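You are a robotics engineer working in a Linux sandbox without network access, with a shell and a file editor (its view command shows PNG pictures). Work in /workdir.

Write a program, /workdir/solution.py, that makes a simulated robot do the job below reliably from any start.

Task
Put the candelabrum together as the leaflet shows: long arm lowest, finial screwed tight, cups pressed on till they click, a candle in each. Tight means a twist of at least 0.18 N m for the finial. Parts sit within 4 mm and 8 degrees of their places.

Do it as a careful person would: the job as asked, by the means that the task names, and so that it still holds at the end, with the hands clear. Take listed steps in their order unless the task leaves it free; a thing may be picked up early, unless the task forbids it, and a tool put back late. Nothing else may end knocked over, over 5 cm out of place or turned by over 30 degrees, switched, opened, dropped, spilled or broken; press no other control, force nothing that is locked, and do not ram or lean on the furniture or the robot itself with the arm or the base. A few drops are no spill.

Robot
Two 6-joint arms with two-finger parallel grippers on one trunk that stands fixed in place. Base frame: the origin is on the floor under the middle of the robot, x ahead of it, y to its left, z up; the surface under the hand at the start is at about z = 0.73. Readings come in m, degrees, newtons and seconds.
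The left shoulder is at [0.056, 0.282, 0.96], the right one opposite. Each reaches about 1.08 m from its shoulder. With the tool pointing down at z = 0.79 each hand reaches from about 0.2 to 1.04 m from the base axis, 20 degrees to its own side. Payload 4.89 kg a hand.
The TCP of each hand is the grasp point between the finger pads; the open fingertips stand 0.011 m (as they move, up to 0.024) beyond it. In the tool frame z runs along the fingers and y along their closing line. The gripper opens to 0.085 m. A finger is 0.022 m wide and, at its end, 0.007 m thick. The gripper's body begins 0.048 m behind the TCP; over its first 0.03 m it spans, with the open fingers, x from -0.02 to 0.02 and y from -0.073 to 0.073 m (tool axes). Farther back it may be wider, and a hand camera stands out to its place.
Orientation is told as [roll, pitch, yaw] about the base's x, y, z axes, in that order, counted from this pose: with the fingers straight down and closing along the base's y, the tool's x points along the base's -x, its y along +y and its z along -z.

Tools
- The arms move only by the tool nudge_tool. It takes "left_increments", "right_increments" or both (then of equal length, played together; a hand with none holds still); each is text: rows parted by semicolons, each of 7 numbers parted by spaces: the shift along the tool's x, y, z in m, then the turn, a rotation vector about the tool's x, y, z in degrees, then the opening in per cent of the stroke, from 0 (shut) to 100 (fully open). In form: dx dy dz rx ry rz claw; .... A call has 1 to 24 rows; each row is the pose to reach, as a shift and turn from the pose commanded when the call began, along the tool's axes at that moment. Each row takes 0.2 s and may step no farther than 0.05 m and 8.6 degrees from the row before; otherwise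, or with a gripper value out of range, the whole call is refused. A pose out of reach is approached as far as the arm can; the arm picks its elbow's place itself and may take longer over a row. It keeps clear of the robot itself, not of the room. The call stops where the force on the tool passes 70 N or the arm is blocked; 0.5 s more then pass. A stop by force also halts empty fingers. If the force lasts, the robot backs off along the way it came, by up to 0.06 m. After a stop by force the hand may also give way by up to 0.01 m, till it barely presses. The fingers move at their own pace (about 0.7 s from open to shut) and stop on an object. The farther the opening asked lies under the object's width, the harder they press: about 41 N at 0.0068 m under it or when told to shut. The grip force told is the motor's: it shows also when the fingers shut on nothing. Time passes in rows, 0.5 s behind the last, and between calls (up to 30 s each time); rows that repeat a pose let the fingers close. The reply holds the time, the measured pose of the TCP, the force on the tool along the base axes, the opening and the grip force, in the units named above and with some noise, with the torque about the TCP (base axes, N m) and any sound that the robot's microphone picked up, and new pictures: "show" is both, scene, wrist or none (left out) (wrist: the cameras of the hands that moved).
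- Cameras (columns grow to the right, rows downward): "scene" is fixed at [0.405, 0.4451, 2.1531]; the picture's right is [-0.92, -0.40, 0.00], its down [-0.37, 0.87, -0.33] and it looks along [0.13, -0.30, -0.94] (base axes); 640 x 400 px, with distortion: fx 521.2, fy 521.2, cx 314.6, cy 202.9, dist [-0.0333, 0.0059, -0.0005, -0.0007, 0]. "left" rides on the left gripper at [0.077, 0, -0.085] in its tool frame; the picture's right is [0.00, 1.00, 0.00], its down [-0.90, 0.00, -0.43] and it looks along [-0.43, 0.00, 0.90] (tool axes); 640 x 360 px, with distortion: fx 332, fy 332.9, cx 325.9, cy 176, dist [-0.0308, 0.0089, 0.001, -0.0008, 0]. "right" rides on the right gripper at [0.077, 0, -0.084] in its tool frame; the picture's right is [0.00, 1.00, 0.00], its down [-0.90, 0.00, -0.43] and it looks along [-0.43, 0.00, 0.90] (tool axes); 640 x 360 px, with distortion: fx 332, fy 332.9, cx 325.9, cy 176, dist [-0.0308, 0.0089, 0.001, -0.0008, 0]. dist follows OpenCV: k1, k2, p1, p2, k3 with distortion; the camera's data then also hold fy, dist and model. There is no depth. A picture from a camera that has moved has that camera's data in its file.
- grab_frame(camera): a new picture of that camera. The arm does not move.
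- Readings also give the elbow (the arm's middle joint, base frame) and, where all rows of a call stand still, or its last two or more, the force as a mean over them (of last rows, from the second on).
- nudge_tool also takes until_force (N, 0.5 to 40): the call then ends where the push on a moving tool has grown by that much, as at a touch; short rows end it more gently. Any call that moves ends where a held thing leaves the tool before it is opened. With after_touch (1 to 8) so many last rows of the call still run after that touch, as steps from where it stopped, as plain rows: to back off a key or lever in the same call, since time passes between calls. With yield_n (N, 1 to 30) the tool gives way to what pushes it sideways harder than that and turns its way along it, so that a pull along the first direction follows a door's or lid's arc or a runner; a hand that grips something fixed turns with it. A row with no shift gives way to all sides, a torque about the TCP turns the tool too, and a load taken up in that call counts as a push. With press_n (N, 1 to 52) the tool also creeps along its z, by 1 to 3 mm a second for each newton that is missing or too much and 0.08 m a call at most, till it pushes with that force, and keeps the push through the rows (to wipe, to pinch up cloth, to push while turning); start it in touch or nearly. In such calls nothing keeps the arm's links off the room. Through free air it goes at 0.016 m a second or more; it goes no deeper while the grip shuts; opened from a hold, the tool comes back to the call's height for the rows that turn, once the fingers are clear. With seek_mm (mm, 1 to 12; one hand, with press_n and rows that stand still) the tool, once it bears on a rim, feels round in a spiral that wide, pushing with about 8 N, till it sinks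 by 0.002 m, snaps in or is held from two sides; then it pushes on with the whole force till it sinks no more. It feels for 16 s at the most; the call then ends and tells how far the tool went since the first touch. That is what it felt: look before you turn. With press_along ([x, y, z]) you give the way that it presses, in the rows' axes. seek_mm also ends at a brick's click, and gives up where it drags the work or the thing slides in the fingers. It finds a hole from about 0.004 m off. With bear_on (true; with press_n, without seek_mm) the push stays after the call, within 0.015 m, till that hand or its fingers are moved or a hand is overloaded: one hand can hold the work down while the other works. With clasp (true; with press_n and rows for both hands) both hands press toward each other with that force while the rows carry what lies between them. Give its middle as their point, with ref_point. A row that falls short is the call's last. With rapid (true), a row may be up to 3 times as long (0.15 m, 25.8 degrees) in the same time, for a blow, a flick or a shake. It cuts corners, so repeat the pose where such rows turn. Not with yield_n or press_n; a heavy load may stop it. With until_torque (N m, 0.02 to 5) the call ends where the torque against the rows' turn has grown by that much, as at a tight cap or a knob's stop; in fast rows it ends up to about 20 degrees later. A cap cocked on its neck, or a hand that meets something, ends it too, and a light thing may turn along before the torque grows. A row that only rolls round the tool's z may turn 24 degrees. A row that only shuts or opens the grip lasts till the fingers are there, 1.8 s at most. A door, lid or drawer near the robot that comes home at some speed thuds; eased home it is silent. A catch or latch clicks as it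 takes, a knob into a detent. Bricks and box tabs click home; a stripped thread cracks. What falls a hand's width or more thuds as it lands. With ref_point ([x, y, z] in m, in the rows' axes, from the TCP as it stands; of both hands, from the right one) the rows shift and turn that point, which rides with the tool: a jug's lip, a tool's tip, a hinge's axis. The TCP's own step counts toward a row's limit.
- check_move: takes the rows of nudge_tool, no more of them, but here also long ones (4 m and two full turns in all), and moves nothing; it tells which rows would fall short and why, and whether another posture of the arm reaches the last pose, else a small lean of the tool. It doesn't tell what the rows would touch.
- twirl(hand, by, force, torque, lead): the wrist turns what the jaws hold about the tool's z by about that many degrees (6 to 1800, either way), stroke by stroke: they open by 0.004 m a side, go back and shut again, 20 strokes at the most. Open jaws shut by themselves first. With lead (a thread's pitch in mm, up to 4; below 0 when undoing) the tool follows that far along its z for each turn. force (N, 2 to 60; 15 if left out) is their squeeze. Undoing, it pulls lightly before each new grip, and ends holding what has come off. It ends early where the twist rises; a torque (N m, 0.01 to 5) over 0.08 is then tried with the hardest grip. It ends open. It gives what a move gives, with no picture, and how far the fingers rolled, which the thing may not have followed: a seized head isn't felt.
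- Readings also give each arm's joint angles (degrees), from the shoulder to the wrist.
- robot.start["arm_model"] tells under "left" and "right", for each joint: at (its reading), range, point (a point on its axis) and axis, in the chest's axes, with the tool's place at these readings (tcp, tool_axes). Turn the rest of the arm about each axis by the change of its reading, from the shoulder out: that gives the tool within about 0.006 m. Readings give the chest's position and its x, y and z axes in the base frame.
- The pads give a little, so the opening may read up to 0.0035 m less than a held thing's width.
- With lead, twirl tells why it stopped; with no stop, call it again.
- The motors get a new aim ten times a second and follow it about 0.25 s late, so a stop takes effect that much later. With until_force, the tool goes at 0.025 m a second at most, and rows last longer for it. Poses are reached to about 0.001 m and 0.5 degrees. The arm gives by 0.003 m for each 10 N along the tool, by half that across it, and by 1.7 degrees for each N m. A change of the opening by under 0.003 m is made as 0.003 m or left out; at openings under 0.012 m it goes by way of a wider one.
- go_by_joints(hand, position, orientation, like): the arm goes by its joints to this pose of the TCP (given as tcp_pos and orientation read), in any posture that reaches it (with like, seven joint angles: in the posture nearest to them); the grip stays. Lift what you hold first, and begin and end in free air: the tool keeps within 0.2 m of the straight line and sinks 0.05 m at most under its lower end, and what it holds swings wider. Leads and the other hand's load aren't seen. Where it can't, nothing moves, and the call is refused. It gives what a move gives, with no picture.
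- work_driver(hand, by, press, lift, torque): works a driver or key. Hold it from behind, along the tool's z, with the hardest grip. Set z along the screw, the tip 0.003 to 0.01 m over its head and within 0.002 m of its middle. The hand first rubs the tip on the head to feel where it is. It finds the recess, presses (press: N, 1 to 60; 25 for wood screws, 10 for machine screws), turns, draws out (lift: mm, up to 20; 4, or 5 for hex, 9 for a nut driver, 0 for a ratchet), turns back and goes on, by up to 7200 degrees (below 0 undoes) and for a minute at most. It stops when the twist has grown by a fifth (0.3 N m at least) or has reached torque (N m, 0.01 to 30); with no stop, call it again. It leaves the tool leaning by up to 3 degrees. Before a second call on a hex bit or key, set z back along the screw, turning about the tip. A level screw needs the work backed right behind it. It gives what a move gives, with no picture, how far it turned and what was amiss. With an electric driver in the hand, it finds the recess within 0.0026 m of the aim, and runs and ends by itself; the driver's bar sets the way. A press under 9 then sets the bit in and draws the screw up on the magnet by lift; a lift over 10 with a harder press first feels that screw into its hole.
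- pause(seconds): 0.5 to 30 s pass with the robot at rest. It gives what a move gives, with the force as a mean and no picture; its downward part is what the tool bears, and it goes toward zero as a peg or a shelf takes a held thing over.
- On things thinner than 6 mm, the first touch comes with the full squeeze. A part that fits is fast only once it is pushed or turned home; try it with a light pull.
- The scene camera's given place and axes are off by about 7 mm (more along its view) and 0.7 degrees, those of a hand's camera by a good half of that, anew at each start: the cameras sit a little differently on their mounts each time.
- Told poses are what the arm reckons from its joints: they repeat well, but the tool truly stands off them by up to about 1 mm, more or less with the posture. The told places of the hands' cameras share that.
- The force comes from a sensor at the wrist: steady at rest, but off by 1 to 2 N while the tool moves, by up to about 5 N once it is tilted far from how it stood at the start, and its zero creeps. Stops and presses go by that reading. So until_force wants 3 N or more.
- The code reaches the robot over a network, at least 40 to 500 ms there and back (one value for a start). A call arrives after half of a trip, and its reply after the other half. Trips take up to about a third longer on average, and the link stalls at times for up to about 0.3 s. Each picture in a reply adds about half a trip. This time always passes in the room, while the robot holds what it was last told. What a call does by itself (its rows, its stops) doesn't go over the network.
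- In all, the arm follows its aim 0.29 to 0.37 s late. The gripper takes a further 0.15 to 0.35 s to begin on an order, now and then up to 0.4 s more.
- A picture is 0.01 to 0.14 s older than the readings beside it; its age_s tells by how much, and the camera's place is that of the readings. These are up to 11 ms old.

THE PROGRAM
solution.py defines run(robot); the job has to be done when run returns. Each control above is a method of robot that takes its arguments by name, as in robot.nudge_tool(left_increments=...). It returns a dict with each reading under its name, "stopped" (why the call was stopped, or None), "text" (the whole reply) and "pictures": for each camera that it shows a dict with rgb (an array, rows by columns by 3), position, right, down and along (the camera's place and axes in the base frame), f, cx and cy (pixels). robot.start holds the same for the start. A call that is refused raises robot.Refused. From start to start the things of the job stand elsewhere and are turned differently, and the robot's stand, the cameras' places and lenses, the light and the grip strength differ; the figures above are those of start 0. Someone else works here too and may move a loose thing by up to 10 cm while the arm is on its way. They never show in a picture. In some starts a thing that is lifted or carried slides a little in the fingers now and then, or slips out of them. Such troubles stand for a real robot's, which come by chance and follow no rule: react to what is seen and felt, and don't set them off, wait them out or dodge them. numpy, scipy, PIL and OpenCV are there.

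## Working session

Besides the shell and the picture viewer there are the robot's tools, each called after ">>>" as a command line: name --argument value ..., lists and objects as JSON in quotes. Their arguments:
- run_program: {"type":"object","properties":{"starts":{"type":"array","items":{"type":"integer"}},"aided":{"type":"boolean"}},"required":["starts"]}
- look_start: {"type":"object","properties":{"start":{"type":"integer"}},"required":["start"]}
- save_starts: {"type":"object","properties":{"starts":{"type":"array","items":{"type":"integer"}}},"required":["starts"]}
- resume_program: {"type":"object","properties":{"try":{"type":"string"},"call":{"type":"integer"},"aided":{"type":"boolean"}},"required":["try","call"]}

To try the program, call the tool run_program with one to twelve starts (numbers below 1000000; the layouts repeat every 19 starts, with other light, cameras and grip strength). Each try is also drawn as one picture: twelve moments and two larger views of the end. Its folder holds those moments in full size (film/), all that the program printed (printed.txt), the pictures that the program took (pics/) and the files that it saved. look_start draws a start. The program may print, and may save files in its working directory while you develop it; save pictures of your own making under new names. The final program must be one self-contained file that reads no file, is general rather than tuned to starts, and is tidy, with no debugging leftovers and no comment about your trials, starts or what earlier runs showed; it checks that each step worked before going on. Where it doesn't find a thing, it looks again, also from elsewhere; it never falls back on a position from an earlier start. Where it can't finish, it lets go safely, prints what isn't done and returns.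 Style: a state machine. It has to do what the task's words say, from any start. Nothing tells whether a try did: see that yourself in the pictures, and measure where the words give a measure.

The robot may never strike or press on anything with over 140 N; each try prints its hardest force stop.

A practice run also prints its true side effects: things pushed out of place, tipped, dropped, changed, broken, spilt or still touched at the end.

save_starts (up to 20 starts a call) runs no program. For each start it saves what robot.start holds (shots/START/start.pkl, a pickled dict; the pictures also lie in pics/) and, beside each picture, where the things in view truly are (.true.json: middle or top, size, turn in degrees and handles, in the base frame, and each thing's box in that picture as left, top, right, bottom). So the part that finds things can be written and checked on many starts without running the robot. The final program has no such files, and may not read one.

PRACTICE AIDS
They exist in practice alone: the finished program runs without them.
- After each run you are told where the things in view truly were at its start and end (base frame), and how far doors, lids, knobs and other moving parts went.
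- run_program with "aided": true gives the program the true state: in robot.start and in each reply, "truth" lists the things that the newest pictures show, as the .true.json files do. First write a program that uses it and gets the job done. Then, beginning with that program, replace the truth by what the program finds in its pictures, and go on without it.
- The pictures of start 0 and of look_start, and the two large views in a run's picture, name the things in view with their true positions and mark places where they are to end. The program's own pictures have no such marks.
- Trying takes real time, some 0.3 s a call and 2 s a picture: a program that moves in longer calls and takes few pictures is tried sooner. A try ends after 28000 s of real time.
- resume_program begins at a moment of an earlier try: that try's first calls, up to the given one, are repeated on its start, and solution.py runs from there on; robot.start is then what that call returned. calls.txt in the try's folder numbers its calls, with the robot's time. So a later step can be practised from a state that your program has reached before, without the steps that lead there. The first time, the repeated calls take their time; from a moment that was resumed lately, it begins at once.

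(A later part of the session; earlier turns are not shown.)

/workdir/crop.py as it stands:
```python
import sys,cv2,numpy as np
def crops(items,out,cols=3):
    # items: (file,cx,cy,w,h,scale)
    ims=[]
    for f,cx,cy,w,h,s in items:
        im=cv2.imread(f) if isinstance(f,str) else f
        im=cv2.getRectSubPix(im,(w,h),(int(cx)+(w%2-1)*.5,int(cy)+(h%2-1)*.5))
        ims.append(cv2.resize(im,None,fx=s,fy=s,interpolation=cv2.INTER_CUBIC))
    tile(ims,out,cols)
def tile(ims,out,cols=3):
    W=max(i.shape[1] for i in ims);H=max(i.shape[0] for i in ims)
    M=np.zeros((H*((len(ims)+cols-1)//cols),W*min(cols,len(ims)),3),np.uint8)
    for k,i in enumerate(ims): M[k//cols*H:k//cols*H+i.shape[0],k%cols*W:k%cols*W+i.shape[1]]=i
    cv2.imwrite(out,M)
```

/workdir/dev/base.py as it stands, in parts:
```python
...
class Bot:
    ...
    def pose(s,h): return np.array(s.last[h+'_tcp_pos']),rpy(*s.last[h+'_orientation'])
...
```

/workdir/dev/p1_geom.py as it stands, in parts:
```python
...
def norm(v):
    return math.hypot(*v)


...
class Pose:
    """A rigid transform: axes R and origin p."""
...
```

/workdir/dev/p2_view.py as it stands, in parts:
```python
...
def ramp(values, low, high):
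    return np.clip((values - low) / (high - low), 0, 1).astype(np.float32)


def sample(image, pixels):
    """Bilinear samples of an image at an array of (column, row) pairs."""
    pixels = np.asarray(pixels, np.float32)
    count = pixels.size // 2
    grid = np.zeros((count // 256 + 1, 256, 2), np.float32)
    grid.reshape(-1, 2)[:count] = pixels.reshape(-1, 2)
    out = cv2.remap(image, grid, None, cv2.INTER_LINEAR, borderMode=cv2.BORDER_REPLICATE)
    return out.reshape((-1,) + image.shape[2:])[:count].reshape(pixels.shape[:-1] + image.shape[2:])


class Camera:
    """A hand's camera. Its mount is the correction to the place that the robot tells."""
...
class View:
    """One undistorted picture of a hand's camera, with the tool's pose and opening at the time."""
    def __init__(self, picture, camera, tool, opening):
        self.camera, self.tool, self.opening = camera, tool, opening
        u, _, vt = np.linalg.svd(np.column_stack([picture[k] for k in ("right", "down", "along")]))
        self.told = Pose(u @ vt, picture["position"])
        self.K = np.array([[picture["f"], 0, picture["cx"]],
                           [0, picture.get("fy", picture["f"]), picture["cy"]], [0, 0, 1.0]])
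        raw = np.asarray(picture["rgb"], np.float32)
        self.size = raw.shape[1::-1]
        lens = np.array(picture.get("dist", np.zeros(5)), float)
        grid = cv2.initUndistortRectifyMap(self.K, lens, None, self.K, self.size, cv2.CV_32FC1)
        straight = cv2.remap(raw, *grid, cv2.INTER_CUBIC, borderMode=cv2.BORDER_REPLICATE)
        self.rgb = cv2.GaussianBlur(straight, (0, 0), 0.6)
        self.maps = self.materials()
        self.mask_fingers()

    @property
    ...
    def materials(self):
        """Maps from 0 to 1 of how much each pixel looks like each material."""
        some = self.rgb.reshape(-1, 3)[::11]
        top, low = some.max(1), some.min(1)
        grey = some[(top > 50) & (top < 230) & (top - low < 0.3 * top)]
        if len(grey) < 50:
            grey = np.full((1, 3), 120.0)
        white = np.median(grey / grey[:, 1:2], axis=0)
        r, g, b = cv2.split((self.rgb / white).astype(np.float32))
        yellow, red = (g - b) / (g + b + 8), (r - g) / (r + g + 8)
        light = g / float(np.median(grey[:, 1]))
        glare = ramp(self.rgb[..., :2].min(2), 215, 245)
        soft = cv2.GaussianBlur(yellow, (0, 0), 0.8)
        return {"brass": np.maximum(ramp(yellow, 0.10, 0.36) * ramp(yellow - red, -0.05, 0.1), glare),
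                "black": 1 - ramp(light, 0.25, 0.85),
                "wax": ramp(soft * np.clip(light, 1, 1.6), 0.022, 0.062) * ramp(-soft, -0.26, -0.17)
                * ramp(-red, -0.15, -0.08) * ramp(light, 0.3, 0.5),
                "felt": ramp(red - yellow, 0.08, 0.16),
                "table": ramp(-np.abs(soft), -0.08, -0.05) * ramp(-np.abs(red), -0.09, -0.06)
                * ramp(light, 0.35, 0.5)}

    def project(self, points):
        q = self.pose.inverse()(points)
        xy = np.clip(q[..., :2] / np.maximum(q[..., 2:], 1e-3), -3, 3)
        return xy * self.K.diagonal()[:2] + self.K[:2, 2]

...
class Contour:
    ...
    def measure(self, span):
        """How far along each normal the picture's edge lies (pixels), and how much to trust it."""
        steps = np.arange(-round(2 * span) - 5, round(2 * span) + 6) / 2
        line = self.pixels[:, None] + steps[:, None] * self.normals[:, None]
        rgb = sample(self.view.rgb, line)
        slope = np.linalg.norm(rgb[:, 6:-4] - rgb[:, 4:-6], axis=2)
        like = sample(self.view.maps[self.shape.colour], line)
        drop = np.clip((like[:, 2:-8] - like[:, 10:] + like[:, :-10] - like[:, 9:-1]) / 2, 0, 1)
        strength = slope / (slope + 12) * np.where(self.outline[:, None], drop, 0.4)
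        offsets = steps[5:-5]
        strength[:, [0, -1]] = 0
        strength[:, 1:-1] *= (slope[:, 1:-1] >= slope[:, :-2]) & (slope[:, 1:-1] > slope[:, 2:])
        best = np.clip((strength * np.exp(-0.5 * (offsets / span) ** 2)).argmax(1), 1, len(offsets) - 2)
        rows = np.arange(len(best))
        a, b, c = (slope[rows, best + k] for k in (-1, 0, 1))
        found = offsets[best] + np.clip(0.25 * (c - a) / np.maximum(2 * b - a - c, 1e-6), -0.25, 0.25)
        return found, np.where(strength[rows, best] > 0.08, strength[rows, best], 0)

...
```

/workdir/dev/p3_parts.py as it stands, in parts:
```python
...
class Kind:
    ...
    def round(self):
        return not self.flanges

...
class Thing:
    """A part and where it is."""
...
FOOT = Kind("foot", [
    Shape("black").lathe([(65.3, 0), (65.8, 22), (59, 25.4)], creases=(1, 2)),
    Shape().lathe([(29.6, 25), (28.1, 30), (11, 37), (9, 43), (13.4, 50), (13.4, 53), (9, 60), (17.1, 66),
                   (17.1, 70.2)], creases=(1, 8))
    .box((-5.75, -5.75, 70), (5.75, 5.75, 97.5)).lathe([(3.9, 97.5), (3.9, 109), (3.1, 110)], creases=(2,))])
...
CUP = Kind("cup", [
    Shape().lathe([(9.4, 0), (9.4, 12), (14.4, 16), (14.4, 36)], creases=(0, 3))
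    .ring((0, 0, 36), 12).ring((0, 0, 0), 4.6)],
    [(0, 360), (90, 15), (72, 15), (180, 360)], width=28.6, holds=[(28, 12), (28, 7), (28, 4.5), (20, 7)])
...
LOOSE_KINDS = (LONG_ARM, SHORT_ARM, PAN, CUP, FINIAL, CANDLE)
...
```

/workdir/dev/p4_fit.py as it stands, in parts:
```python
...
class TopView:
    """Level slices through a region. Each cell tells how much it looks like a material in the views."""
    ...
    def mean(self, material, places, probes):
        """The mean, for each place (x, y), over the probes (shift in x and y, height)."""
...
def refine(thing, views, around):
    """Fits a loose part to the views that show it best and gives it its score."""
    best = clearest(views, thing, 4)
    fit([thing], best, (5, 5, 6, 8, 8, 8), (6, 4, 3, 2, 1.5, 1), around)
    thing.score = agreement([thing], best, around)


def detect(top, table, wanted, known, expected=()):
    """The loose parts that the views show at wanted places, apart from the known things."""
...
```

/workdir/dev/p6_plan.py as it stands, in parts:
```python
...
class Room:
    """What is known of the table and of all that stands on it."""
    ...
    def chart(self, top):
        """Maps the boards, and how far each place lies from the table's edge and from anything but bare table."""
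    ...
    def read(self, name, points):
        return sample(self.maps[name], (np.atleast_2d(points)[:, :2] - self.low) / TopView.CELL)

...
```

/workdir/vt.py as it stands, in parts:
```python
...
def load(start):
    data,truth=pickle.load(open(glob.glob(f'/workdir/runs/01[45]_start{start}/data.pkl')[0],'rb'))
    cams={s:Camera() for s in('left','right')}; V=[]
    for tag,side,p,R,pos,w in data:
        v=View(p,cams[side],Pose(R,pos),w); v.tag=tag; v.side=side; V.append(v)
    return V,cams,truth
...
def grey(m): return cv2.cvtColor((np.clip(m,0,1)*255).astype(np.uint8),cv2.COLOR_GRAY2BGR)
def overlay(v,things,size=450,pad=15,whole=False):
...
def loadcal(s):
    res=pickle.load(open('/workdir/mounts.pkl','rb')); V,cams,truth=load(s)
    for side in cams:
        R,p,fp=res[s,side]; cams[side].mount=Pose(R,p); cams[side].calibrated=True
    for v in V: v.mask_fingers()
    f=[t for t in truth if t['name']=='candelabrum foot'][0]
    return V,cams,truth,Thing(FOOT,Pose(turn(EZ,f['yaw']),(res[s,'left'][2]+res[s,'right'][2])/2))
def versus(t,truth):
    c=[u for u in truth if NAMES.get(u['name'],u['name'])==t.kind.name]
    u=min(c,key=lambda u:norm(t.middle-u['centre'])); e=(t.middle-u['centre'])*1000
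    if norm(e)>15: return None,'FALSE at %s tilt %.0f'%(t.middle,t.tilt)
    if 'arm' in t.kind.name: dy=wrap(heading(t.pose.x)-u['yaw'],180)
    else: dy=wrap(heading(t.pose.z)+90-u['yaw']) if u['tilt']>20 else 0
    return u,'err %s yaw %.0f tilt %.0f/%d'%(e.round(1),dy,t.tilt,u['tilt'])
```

```bash
cd /workdir && cut -c1-170 runs/016_start100/log.txt | sed -n '72,175p'
```

```text
   shows finial on 0.76 err [-0.9 0.2 0.3] tilt 0/0
   >> #397 twirl ['fingers rolled: 720.0', 'strokes: 6']
   >> #403 twirl ['fingers rolled: 720.0', 'strokes: 6']
   >> #408 twirl ['fingers rolled: 720.0', 'strokes: 6']
   >> #411 twirl ['fingers rolled: 27.0', 'strokes: 2', 'stopped: the twist at the wrist rose to the torque asked for']
   twist held True 29 calls
   v73 follow 0.75 moved [0.0 0.0 0.1] err [-0.9 0.2 0.5] tilt 0/0 yaw 0.8  yaw -0.4  yaw -0.1
   shows finial on 0.81 err [-0.9 0.2 1.0] tilt 0/0
PLAN drip pan tilt 1 right cost 1.6 [673.5 171.0 767.2] yaw 45 lean 0 -> seat [815.8 -29.1 858.5]
APPROACH #450 t=806 cpu=72
   v75 seen drip pan 0.67 [674.7 171.1 752.0] tilt 1 err [-0.3 0.1 1.0] tilt 1/0 -> err [-0.3 0.1 1.0] tilt 1/0
CARRY #466 t=831 cpu=75
   v76 load 0.87 moved [-0.1 -0.1 0.1] 0.1 deg err [-0.4 -0.3 0.6] tilt 1/0
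INSERT #470 t=836 cpu=75
   v77 load 0.80 moved [-1.6 0.1 2.7] 0.3 deg err [1.3 0.1 -2.8] tilt 0/1
   v77 follow 0.74 moved [0.3 -0.1 -0.2] err [-0.6 0.2 0.3] tilt 0/0 yaw 0.8  yaw -0.3  yaw -0.1
   v78 load 0.78 moved [0.2 0.0 0.1] 0.1 deg err [1.0 0.9 -2.5] tilt 0/1
   v78 follow 0.75 moved [-0.1 0.1 0.2] err [-0.6 0.2 0.6] tilt 0/0 yaw 0.8  yaw -0.3  yaw -0.1
   touch above goal 11.9 lat [0.7 0.2] [0.1, 1.0, 0.5]
   >> #480 nudge_tool ['the right tool went since the first touch: [0.0091, 0.0004, -0.0007]']
   v79 follow 0.37 moved [5.9 -0.4 -0.7] err [-3.7 -1.2 -0.1] tilt 0/0 yaw -1.0  yaw -1.8  yaw -1.2
   shows drip pan on 0.32 err [-3.0 -2.7 0.4] tilt 0/0
PLAN drip pan tilt 0 right cost 1.6 [666.1 105.4 767.0] yaw 75 lean 0 -> seat [804.3 -156.0 833.9]
APPROACH #485 t=864 cpu=77
   v81 seen drip pan 0.72 [667.2 106.9 749.3] tilt 4 err [0.2 1.9 -1.7] tilt 4/0 -> err [0.2 1.9 -1.7] tilt 4/0
CARRY #507 t=895 cpu=79
   v82 load 0.72 moved [0.6 0.0 -1.6] 4.6 deg err [0.1 1.5 -0.7] tilt 0/1
INSERT #511 t=901 cpu=79
   v83 load 0.83 moved [-0.3 0.1 1.4] 1.7 deg err [1.1 0.7 -1.6] tilt 2/1
   v83 follow 0.74 moved [2.6 1.1 0.9] err [-1.1 -0.0 0.8] tilt 0/0 yaw 0.6  yaw -0.2 0 yaw 0.4
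   v84 load 0.82 moved [-0.3 -0.1 -0.2] 0.0 deg err [0.7 0.2 -1.8] tilt 0/2
   v84 follow 0.75 moved [-0.0 -0.3 0.4] err [-1.1 -0.3 1.2] tilt 0/0 yaw 0.6  yaw -0.2 0 yaw 0.4
   touch above goal 13.1 lat [0.5 -0.0] [0.4, 1.1, 0.8]
   >> #527 nudge_tool ['the right tool went since the first touch: [-0.0001, 0.0003, -0.0101]', 'stopped in row 3 (right hand): it sank and bears again, or is held from t
   v85 follow 0.71 moved [0.1 0.3 -1.2] err [-0.1 0.9 -0.0] tilt 0/0 yaw 1.3  yaw -0.4 0 yaw 0.2
   shows drip pan on 0.53 err [0.2 0.2 0.5] tilt 0/0
PLAN drip pan tilt 4 left cost 1.4 [688.7 302.5 766.6] yaw 45 lean 2 -> seat [718.6 35.7 834.0]
APPROACH #532 t=926 cpu=81
   v87 seen drip pan 0.77 [689.7 301.9 751.2] tilt 3 err [-0.3 -0.1 0.2] tilt 3/0 -> err [-0.3 -0.1 0.2] tilt 3/0
CARRY #556 t=963 cpu=83
   v88 load 0.79 moved [-0.1 -0.0 -0.2] 0.4 deg err [-0.0 0.3 -0.1] tilt 2/0
INSERT #560 t=968 cpu=83
   v89 load 0.81 moved [0.2 0.1 0.6] 0.3 deg err [-0.6 0.5 -0.7] tilt 0/2
   v89 follow 0.70 moved [-0.4 -0.4 -0.9] err [-0.5 0.6 -0.9] tilt 0/0 yaw 1.0  yaw -0.5  yaw -0.3
   v90 load 0.81 moved [-2.5 -0.2 4.2] 3.7 deg err [1.9 -0.6 -5.3] tilt 4/3
   v90 follow 0.69 moved [0.0 0.0 0.2] err [-0.4 0.6 -0.7] tilt 0/0 yaw 1.0  yaw -0.5  yaw -0.2
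   touch above goal 12.9 lat [-0.1 -0.0] [0.7, -0.8, 0.8]
   >> #572 nudge_tool ['the left tool went since the first touch: [0.0024, -0.0001, -0.0126]', 'stopped in row 3 (left hand): it sank and bears again, or is held from two
   v91 follow 0.74 moved [-0.0 0.0 -0.3] err [-0.4 0.6 -1.0] tilt 0/0 yaw 0.9  yaw -0.8  yaw -0.2
   shows drip pan on 0.70 err [-0.2 -0.4 -0.5] tilt 0/0
PLAN drip pan tilt 2 left cost 1.4 [681.3 236.8 766.8] yaw 30 lean 1 -> seat [702.4 -89.0 857.0]
APPROACH #577 t=991 cpu=84
   v93 seen drip pan 0.72 [681.7 236.2 751.6] tilt 1 err [-0.3 -0.8 0.6] tilt 1/0 -> err [-0.3 -0.8 0.6] tilt 1/0
CARRY #593 t=1014 cpu=86
   v94 load 0.87 moved [-0.5 0.1 0.4] 0.4 deg err [-0.0 0.3 0.1] tilt 1/0
INSERT #597 t=1019 cpu=86
   v95 load 0.80 moved [0.1 0.0 0.3] 0.0 deg err [0.3 -0.3 -0.4] tilt 0/1
   v95 follow 0.68 moved [-0.1 0.1 0.4] err [-0.5 0.7 -0.6] tilt 0/0 yaw 0.8  yaw -0.8  yaw -0.3
   v96 load 0.81 moved [-0.6 -0.4 1.5] 0.9 deg err [0.6 -0.5 -1.8] tilt 1/1
   v96 follow 0.68 moved [0.1 -0.0 0.0] err [-0.5 0.6 -0.6] tilt 0/0 yaw 0.9  yaw -0.7  yaw -0.3
   touch above goal 3.5 lat [0.3 -0.3] [1.0, -1.0, 1.0]
   v97 follow 0.68 moved [0.1 0.2 -0.5] err [-0.4 0.8 -1.1] tilt 0/0 yaw 0.9  yaw -0.6  yaw -0.5
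   shows drip pan on 0.67 err [0.2 0.4 -0.6] tilt 0/0
PLAN cup tilt 0 right cost 1.8 [661.6 -181.4 769.2] yaw 15 lean 0 -> seat [825.0 -29.9 859.0]
APPROACH #611 t=1036 cpu=87
   v99 seen cup 0.51 [663.5 -181.5 754.3] tilt 173 err [1.5 -0.5 6.3] tilt 173/0 -> err [1.5 -0.5 6.3] tilt 173/0
PLAN cup tilt 89 right cost 16.4 [808.3 -293.4 766.3] yaw -135 lean -36 -> ('[720.0 -540.0 729.6]', None)
APPROACH #621 t=1054 cpu=89
   v101 seen cup 0.80 [795.3 -307.2 753.1] tilt 90 err [0.3 0.8 1.1] tilt 90/90 -> err [0.3 0.8 1.1] tilt 90/90
CARRY #640 t=1084 cpu=90
   v102 load 0.78 moved [-0.1 0.2 -0.3] 0.2 deg err [0.7 0.6 1.0] tilt 90/90
SET_DOWN #645 t=1093 cpu=90
   v103 load 0.89 moved [1.3 -0.4 5.3] 12.3 deg err [-1.6 3.7 -1.6] tilt 12/0
CARRY #647 t=1094 cpu=91
   v104 load 0.89 moved [-0.1 -0.1 0.1] 0.1 deg err [-1.6 3.7 -1.7] tilt 12/0
SET_DOWN #650 t=1098 cpu=91
   v105 load 0.88 moved [-0.0 0.2 0.2] 0.1 deg err [-2.7 2.9 -2.8] tilt 0/12
   touch above goal 7.4 lat [-0.3 0.4] [-1.9, 1.6, 1.6]
PLAN cup tilt 0 right cost 1.8 [719.8 -539.5 769.2] yaw -15 lean 0 -> seat [825.0 -29.9 859.0]
APPROACH #661 t=1112 cpu=91
   v107 seen cup 0.81 [725.4 -545.3 747.6] tilt 0 err [-0.4 0.3 1.6] tilt 0/0 -> err [0.4 -0.3 -0.4] tilt 0/0
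CARRY #683 t=1142 cpu=92
   v108 load 0.91 moved [0.2 0.0 -0.8] 0.1 deg err [-0.3 0.5 0.7] tilt 0/1
INSERT #687 t=1149 cpu=92
   v109 load 0.84 moved [-3.3 -0.2 5.7] 1.6 deg err [3.2 0.7 -5.0] tilt 1/1
   v109 follow 0.68 moved [0.2 0.1 1.1] err [-0.2 0.9 -0.0] tilt 0/0 yaw 1.1  yaw -0.4  yaw -0.1
   v110 load 0.77 moved [-0.0 0.0 0.0] 0.0 deg err [3.1 0.4 -4.8] tilt 0/2
   v110 follow 0.71 moved [0.2 -0.0 0.7] err [-0.0 0.8 0.7] tilt 0/0 yaw 1.0  yaw -0.4  yaw -0.1
   touch above goal 7.8 lat [-0.5 0.3] [-0.9, -0.7, 1.5]
   >> #703 nudge_tool ['heard: thud']
   v111 follow 0.65 moved [-0.0 -0.4 -0.8] err [-0.1 0.4 -0.1] tilt 0/0 yaw 1.0  yaw -0.4  yaw -0.2
   shows cup on 0.14 err [84.1 -73.9 135.4] tilt 0/71
!! TROUBLE #706 v112 INSERT the cup does not show on its seat
RECOVER #706 t=1170 cpu=94
SURVEY #709 t=1175 cpu=94
Traceback (most recent call last):
  File "solution.py", line 1923, in _f
    try: r = old(self)
             ~~~^^^^^^
  File "solution.py", line 1547, in survey
    guess = self.find_foot(views)
  File "solution.py", line 1474, in find_foot
    matches = TopView(views, Room.CENTRE, Room.HALF_SIZE).matches(FOOT, 0, 360, self.room.table)
  File "solution.py", line 685, in matches
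```

```bash
cd /workdir && ls shots/3 shots/3/pics 2>/dev/null | head; f=$(ls shots/*/pics/*scene*.true.json | head -1); python3 -c "
import json,glob
j=json.load(open('$f')); print(type(j), (j.keys() if isinstance(j,dict) else len(j)))
import collections
C=collections.Counter()
for f in glob.glob('shots/*/pics/*.true.json'):
    j=json.load(open(f)); T=j if isinstance(j,list) else j['things']
    for t in T: C[t['name']]+=1
print(C)
"
cat >> vt.py <<'EOF'
KINDS={k.name:k for k in (FOOT,*LOOSE_KINDS)}
def records(run):
    f=open(glob.glob(f'/workdir/runs/{run}*/views.pkl')[0],'rb'); out=[]
    while True:
        try: out.append(pickle.load(f))
        except Exception: return out
def thing_of(r): return r and Thing(KINDS[r[0]],Pose(r[1],r[2]))
def view_of(r):
    c=Camera(); c.mount=Pose(*r['mount']); c.calibrated=True
    p=dict(r['pic']); p['rgb']=cv2.imdecode(p['rgb'],1)
    v=View(p,c,Pose(*r['tool']),r['width']); v.truth=r['truth']; v.parts=[thing_of(t) for t in r['parts']]; v.loose=[thing_of(t) for t in r['loose']]
    v.load=thing_of(r['load']); v.before=thing_of(r['before']); v.n=r['n']; v.side=r['side']; v.table=r['table']
    return v
EOF
OMP_NUM_THREADS=1 python3 - <<'EOF'
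from vt import *
R=records('016_start100'); ims=[]
for n in (77,90,103,109):
    v=view_of(R[n]); b=Thing(v.before.kind,v.tool@v.before.pose)
    ims+= [overlay(v,[b],420,30),overlay(v,[v.load],420,30)]
cv2.imwrite('v/a.png',tile(ims,4))
EOF
```

```text
shots/3:
pics
start.pkl

shots/3/pics:
000_left.json
000_left.png
000_left.true.json
000_right.json
000_right.png
<class 'dict'> dict_keys(['time_s', 'things'])
Counter({'drip pan': 228, 'dinner candle': 228, 'candle cup': 228, 'candelabrum foot': 57, 'long arm': 57, 'short arm': 57, 'finial': 57})Traceback (most recent call last):
  File "<stdin>", line 6, in <module>
  File "/workdir/crop.py", line 14, in tile
    cv2.imwrite(out,M)
    ~~~~~~~~~~~^^^^^^^
cv2.error: OpenCV(4.12.0) :-1: error: (-5:Bad argument) in function 'imwrite'
> Overload resolution failed:
>  - Expected 'filename' to be a str or path-like object
>  - Expected 'filename' to be a str or path-like object
```

View /workdir/v/a.png

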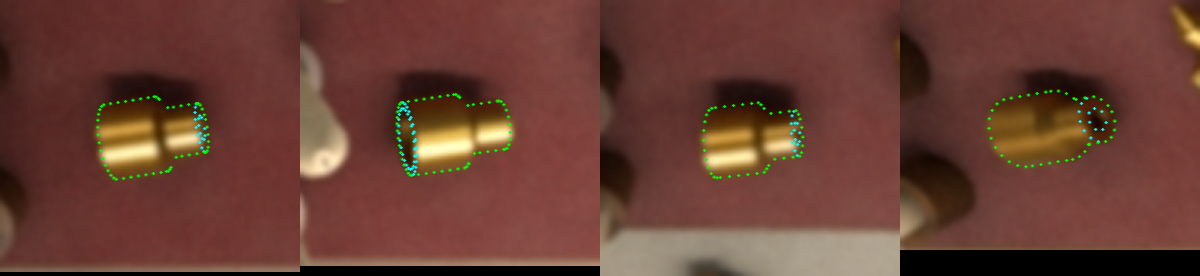

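```bash
cd /workdir && cat crop.py | head -16; OMP_NUM_THREADS=1 python3 - <<'EOF'
from vt import *
R=records('016_start100'); ims=[]
for n in (77,90,103,109):
    v=view_of(R[n]); b=Thing(v.before.kind,v.tool@v.before.pose)
    ims+= [overlay(v,[b],420,30),overlay(v,[v.load],420,30)]
tile(ims,'v/a.png',4)
ims=[cv2.imread(f'shots/{s}/pics/000_scene.png')[20:380,40:620] for s in sorted(map(int,os.listdir('shots')))]
tile([cv2.resize(i,None,fx=.75,fy=.75,interpolation=cv2.INTER_AREA) for i in ims],'v/b.png',4)
EOF
```

```text
import sys,cv2,numpy as np
def crops(items,out,cols=3):
    # items: (file,cx,cy,w,h,scale)
    ims=[]
    for f,cx,cy,w,h,s in items:
        im=cv2.imread(f) if isinstance(f,str) else f
        im=cv2.getRectSubPix(im,(w,h),(int(cx)+(w%2-1)*.5,int(cy)+(h%2-1)*.5))
        ims.append(cv2.resize(im,None,fx=s,fy=s,interpolation=cv2.INTER_CUBIC))
    tile(ims,out,cols)
def tile(ims,out,cols=3):
    W=max(i.shape[1] for i in ims);H=max(i.shape[0] for i in ims)
    M=np.zeros((H*((len(ims)+cols-1)//cols),W*min(cols,len(ims)),3),np.uint8)
    for k,i in enumerate(ims): M[k//cols*H:k//cols*H+i.shape[0],k%cols*W:k%cols*W+i.shape[1]]=i
    cv2.imwrite(out,M)
```

View /workdir/v/a.png

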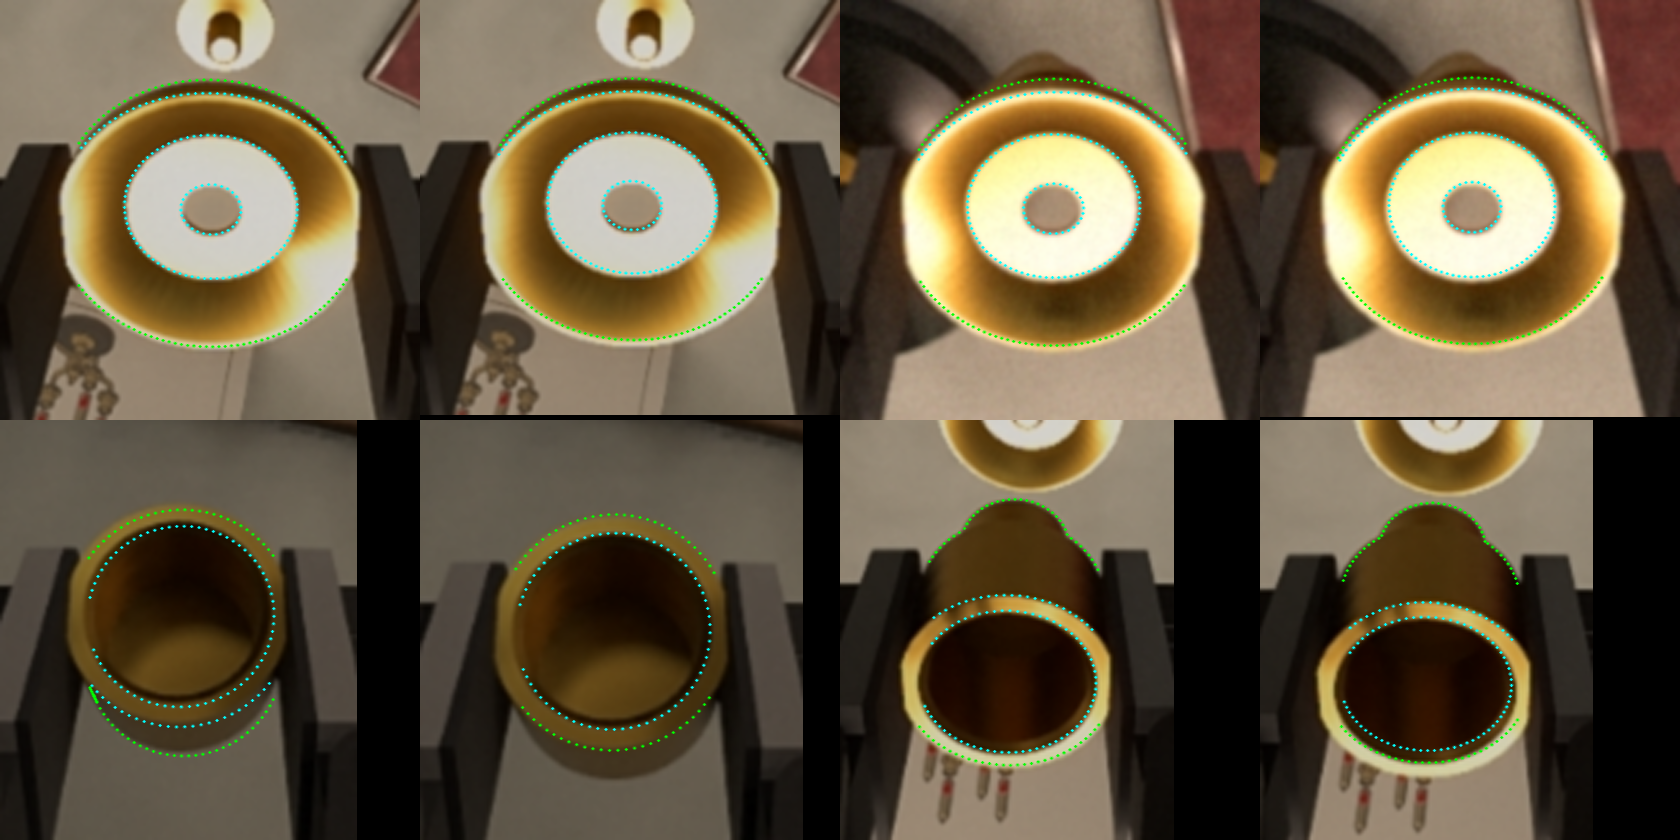

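View /workdir/v/b.png

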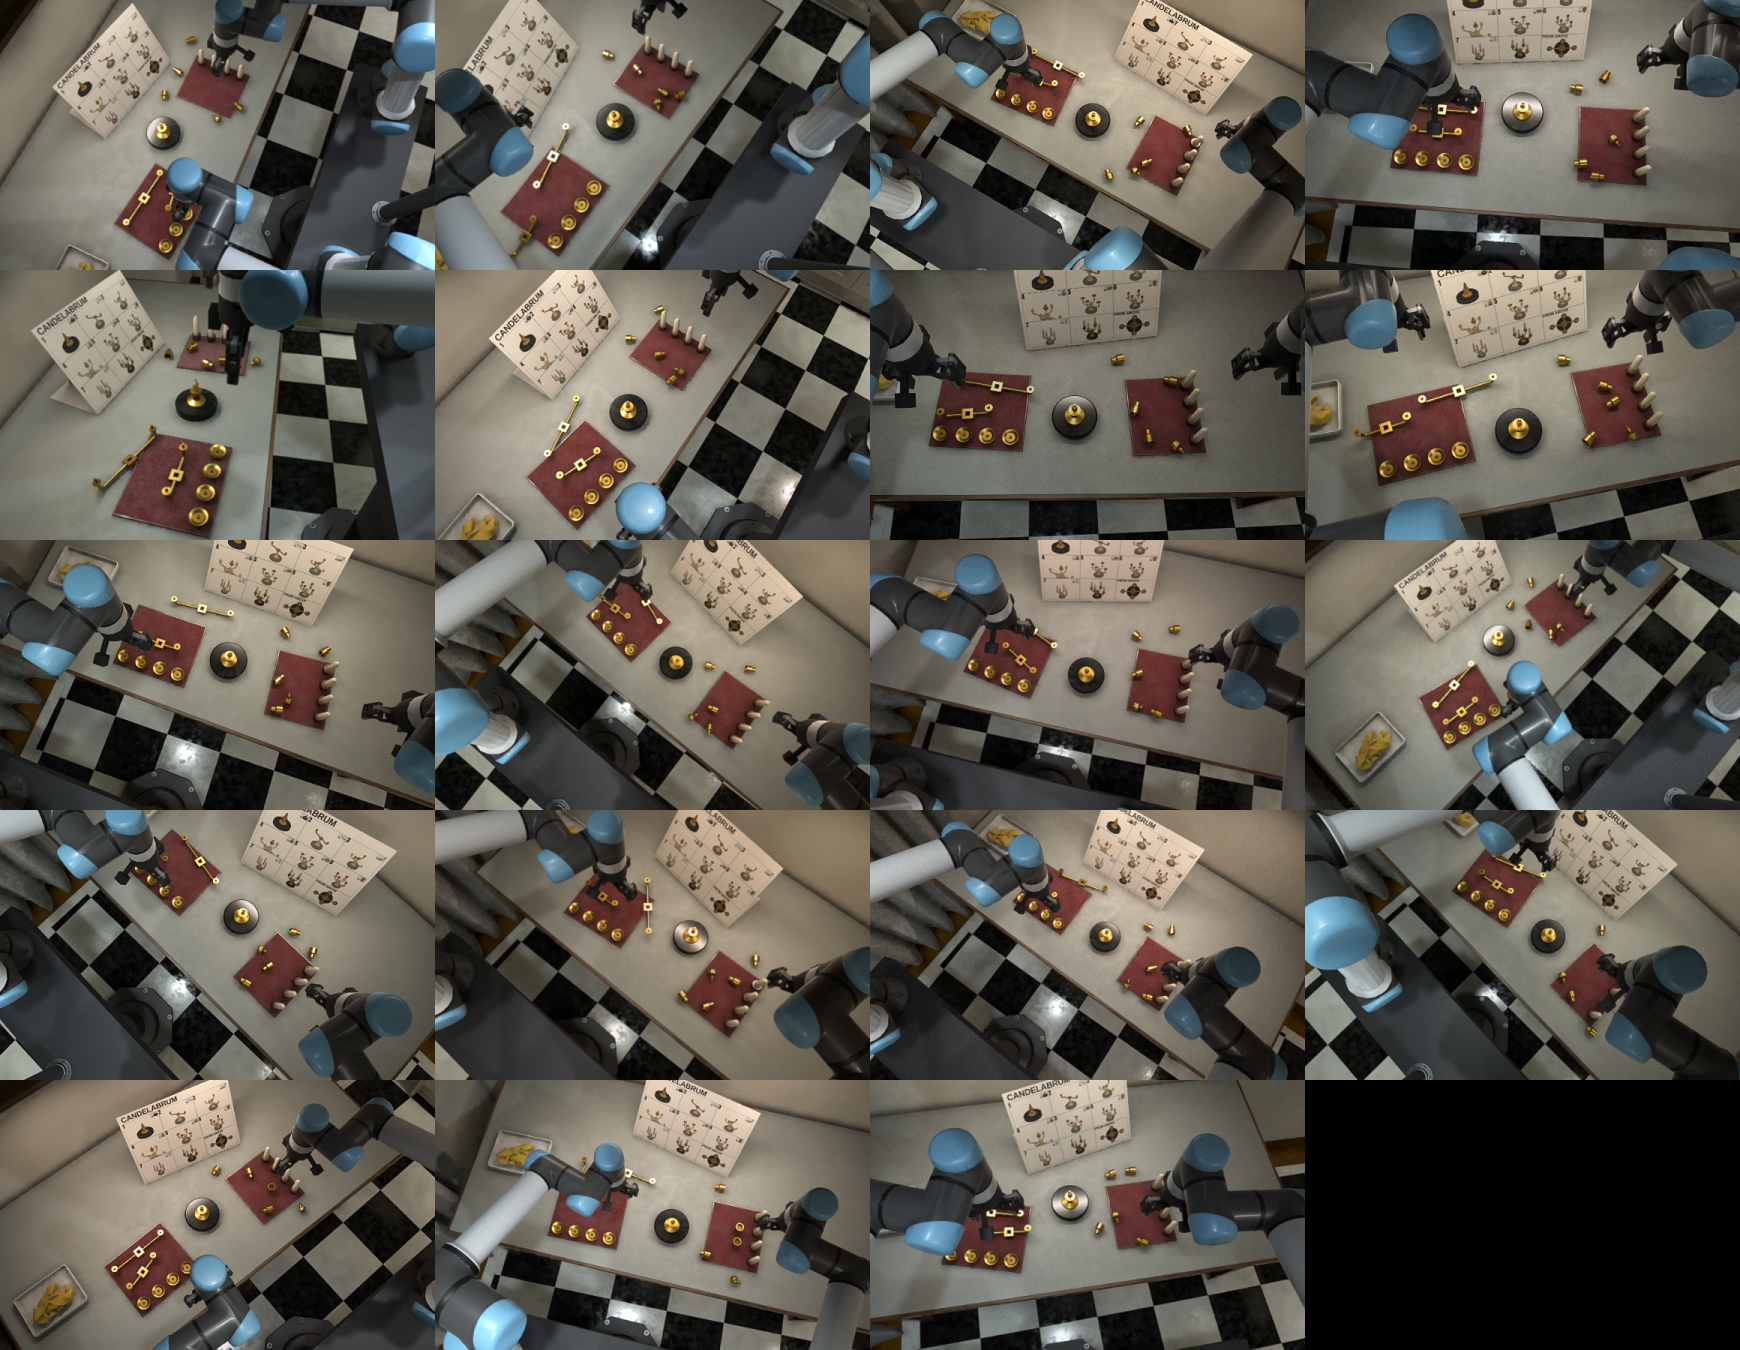

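```bash
cd /workdir && OMP_NUM_THREADS=1 python3 - <<'EOF'
from vt import *
R=records('016_start100'); ims=[]
V=[view_of(R[n]) for n in (98,99)]
t=min(V[0].loose,key=lambda t:norm(t.middle-[.662,-.181,.748])); print(t.pose.p,t.tilt)
u=Thing(CUP,t.pose); refine(u,V,[]); print(u.pose.p,u.tilt,u.score)
for v in V: ims+=[overlay(v,[t],400,40),overlay(v,[u],400,40),cv2.resize(grey(v.maps['brass']),(400,225))]
tile(ims,'v/a.png',3)
EOF
```

```text
[ 0.662 -0.181  0.73 ] 0.0
[ 0.659 -0.181  0.727] 6.672930120086799 0.47244313143941447
```

View /workdir/v/a.png

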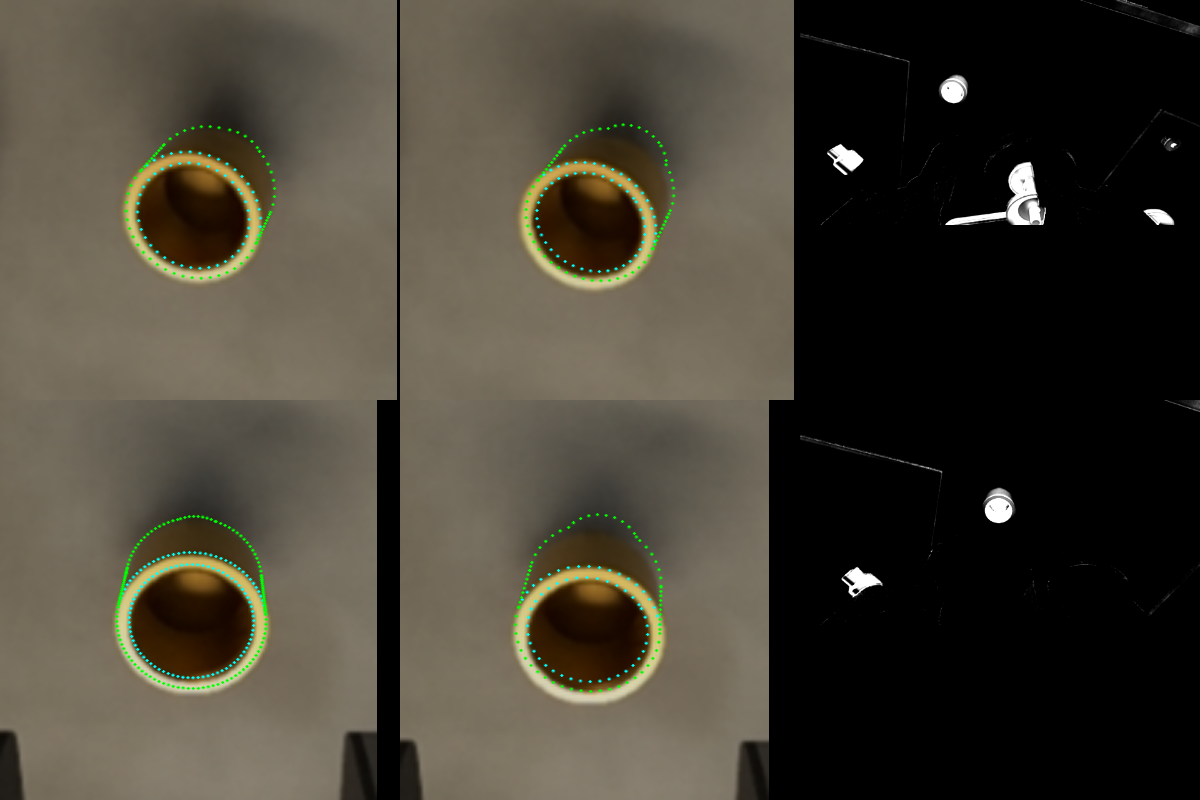

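```bash
cd /workdir && cp -r dev old/dev_v1 && python3 - <<'EOF'
import re
p='dev/p2_view.py'; s=open(p).read()
s=s.replace("""    grid = np.zeros((count // 256 + 1, 256, 2), np.float32)
""","""    width = 256 + count // 16384
    grid = np.zeros((count // width + 1, width, 2), np.float32)
""")
old=s[s.index('        glare = ramp(self.rgb'):s.index('    def project(self')]
new='''        glare = ramp(self.rgb[..., :2].min(2), 215, 245)
        soft = cv2.GaussianBlur(yellow, (0, 0), 0.8)
        brass = np.maximum(ramp(yellow, 0.10, 0.36) * ramp(yellow - red, -0.05, 0.1), glare)
        table = ramp(-np.abs(soft), -0.08, -0.05) * ramp(-np.abs(red), -0.09, -0.06) * ramp(light, 0.35, 0.5)
        plain = table * (cv2.dilate(brass, np.ones((21, 21), np.uint8)) < 0.5)
        lit, share = (cv2.blur(layer, (91, 91)) for layer in (plain * light, plain))
        shine = ramp(light * (share + 0.02) / (lit + 0.02), 1.2, 1.45)
        return {"brass": brass, "table": table, "brass or shine": np.maximum(brass, shine),
                "black": 1 - ramp(light, 0.25, 0.85),
                "wax": ramp(soft * np.clip(light, 1, 1.6), 0.022, 0.062) * ramp(-soft, -0.26, -0.17)
                * ramp(-red, -0.15, -0.08) * ramp(light, 0.3, 0.5),
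                "felt": ramp(red - yellow, 0.08, 0.16)}

'''
s=s.replace(old,new)
s=s.replace("""        like = sample(self.view.maps[self.shape.colour], line)
        drop = np.clip((like[:, 2:-8] - like[:, 10:] + like[:, :-10] - like[:, 9:-1]) / 2, 0, 1)
""","""        like = sample(self.view.maps[self.shape.colour.replace("brass", "brass or shine")], line)
        drop = np.clip((like[:, 2:-8] - like[:, 10:] + like[:, :-10] - like[:, 9:-1]) / 2, self.view.least_drop, 1)
""")
s=s.replace("""        self.maps = self.materials()
""","""        self.maps = self.materials()
        self.least_drop = 0.0
""")
open(p,'w').write(s)
EOF
cat > ev_det.py <<'EOF'
from vt import *
import sys
if os.environ.get('OLD'):
    m0=View.materials
    def mm(self):
        m=m0(self); m['brass or shine']=m['brass']; return m
    View.materials=mm
for s in map(int,sys.argv[1:]):
    V,cams,truth,foot=loadcal(s); sv=[v for v in V if v.tag=='survey']; room=Room(); t0=time.time()
    top=TopView(sv,room.CENTRE,room.HALF_SIZE); room.chart(top)
    found=detect(top,.73,room.on_table,[foot]); good=[];bad=[]
    for t in found:
        u,txt=versus(t,truth)
        if u is None or abs(t.tilt-u['tilt'])>12: bad.append((t.kind.name,round(t.score,2),txt))
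        else: good.append((t.score,norm(t.middle-u['centre'])*1000,abs(t.tilt-u['tilt']),t.kind.name))
    g=np.array([x[:3] for x in good])
    print(s,len(good),'score min %.2f (%s) mean %.2f  err mean %.2f max %.1f tilt %.1f max %.0f'%(g[:,0].min(),min(good)[3],g[:,0].mean(),g[:,1].mean(),g[:,1].max(),g[:,2].mean(),g[:,2].max()),bad,'%.0fs'%(time.time()-t0),flush=True)
EOF
export OMP_NUM_THREADS=1; S="100 101 102 103 104 105 106 108 109 111 112 114"; (OLD=1 python3 ev_det.py $S > /tmp/old.txt 2>&1 &) ; python3 ev_det.py $S > /tmp/new.txt 2>&1; sleep 8; cat /tmp/old.txt /tmp/new.txt
```

```text
100 15 score min 0.64 (finial) mean 0.74  err mean 0.87 max 1.9 tilt 1.2 max 5 [] 13s
101 15 score min 0.62 (candle) mean 0.73  err mean 1.06 max 1.8 tilt 1.4 max 3 [] 13s
102 15 score min 0.64 (finial) mean 0.76  err mean 1.08 max 1.7 tilt 1.4 max 6 [] 15s
103 15 score min 0.66 (candle) mean 0.76  err mean 1.07 max 1.6 tilt 1.4 max 5 [] 15s
104 15 score min 0.67 (candle) mean 0.78  err mean 1.37 max 2.0 tilt 1.1 max 4 [('cup', np.float64(0.48), 'FALSE at [0.583 0.378 0.745] tilt 177')] 15s
105 15 score min 0.67 (candle) mean 0.79  err mean 0.67 max 1.1 tilt 1.0 max 4 [] 14s
106 15 score min 0.61 (long arm) mean 0.78  err mean 0.71 max 1.1 tilt 0.9 max 3 [] 14s
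108 14 score min 0.57 (finial) mean 0.75  err mean 1.07 max 1.9 tilt 1.1 max 3 [('finial', np.float64(0.49), 'FALSE at [ 0.67  -0.347  0.75 ] tilt 90')] 13s
109 15 score min 0.58 (candle) mean 0.72  err mean 1.25 max 2.4 tilt 1.7 max 7 [] 13s
111 15 score min 0.54 (cup) mean 0.73  err mean 1.03 max 3.2 tilt 1.2 max 3 [] 16s
112 15 score min 0.56 (cup) mean 0.77  err mean 0.89 max 4.1 tilt 1.4 max 4 [] 11s
114 15 score min 0.68 (candle) mean 0.81  err mean 0.76 max 1.2 tilt 1.1 max 4 [] 13s
100 15 score min 0.65 (finial) mean 0.76  err mean 0.90 max 1.9 tilt 1.3 max 4 [] 13s
101 15 score min 0.62 (candle) mean 0.74  err mean 1.07 max 1.8 tilt 1.2 max 3 [] 13s
102 15 score min 0.64 (finial) mean 0.76  err mean 1.05 max 1.6 tilt 1.4 max 6 [] 15s
103 15 score min 0.66 (candle) mean 0.77  err mean 1.06 max 1.6 tilt 1.3 max 4 [] 15s
104 15 score min 0.67 (candle) mean 0.79  err mean 1.35 max 1.9 tilt 1.3 max 4 [('cup', np.float64(0.47), 'FALSE at [0.583 0.378 0.744] tilt 177')] 15s
105 15 score min 0.67 (candle) mean 0.80  err mean 0.63 max 1.1 tilt 1.3 max 3 [] 14s
106 15 score min 0.63 (finial) mean 0.79  err mean 0.71 max 1.2 tilt 1.0 max 2 [] 14s
108 14 score min 0.60 (finial) mean 0.76  err mean 1.12 max 2.3 tilt 1.2 max 3 [('cup', np.float64(0.5), 'err [ 0.1 -3.6 -0.9] yaw -8 tilt 72/90')] 13s
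109 15 score min 0.58 (candle) mean 0.74  err mean 1.15 max 1.7 tilt 1.2 max 4 [] 14s
111 15 score min 0.58 (long arm) mean 0.76  err mean 0.99 max 1.9 tilt 1.0 max 3 [] 14s
112 15 score min 0.66 (candle) mean 0.80  err mean 0.63 max 1.3 tilt 1.4 max 3 [] 13s
114 15 score min 0.68 (candle) mean 0.81  err mean 0.75 max 1.2 tilt 1.2 max 4 [] 13s
```

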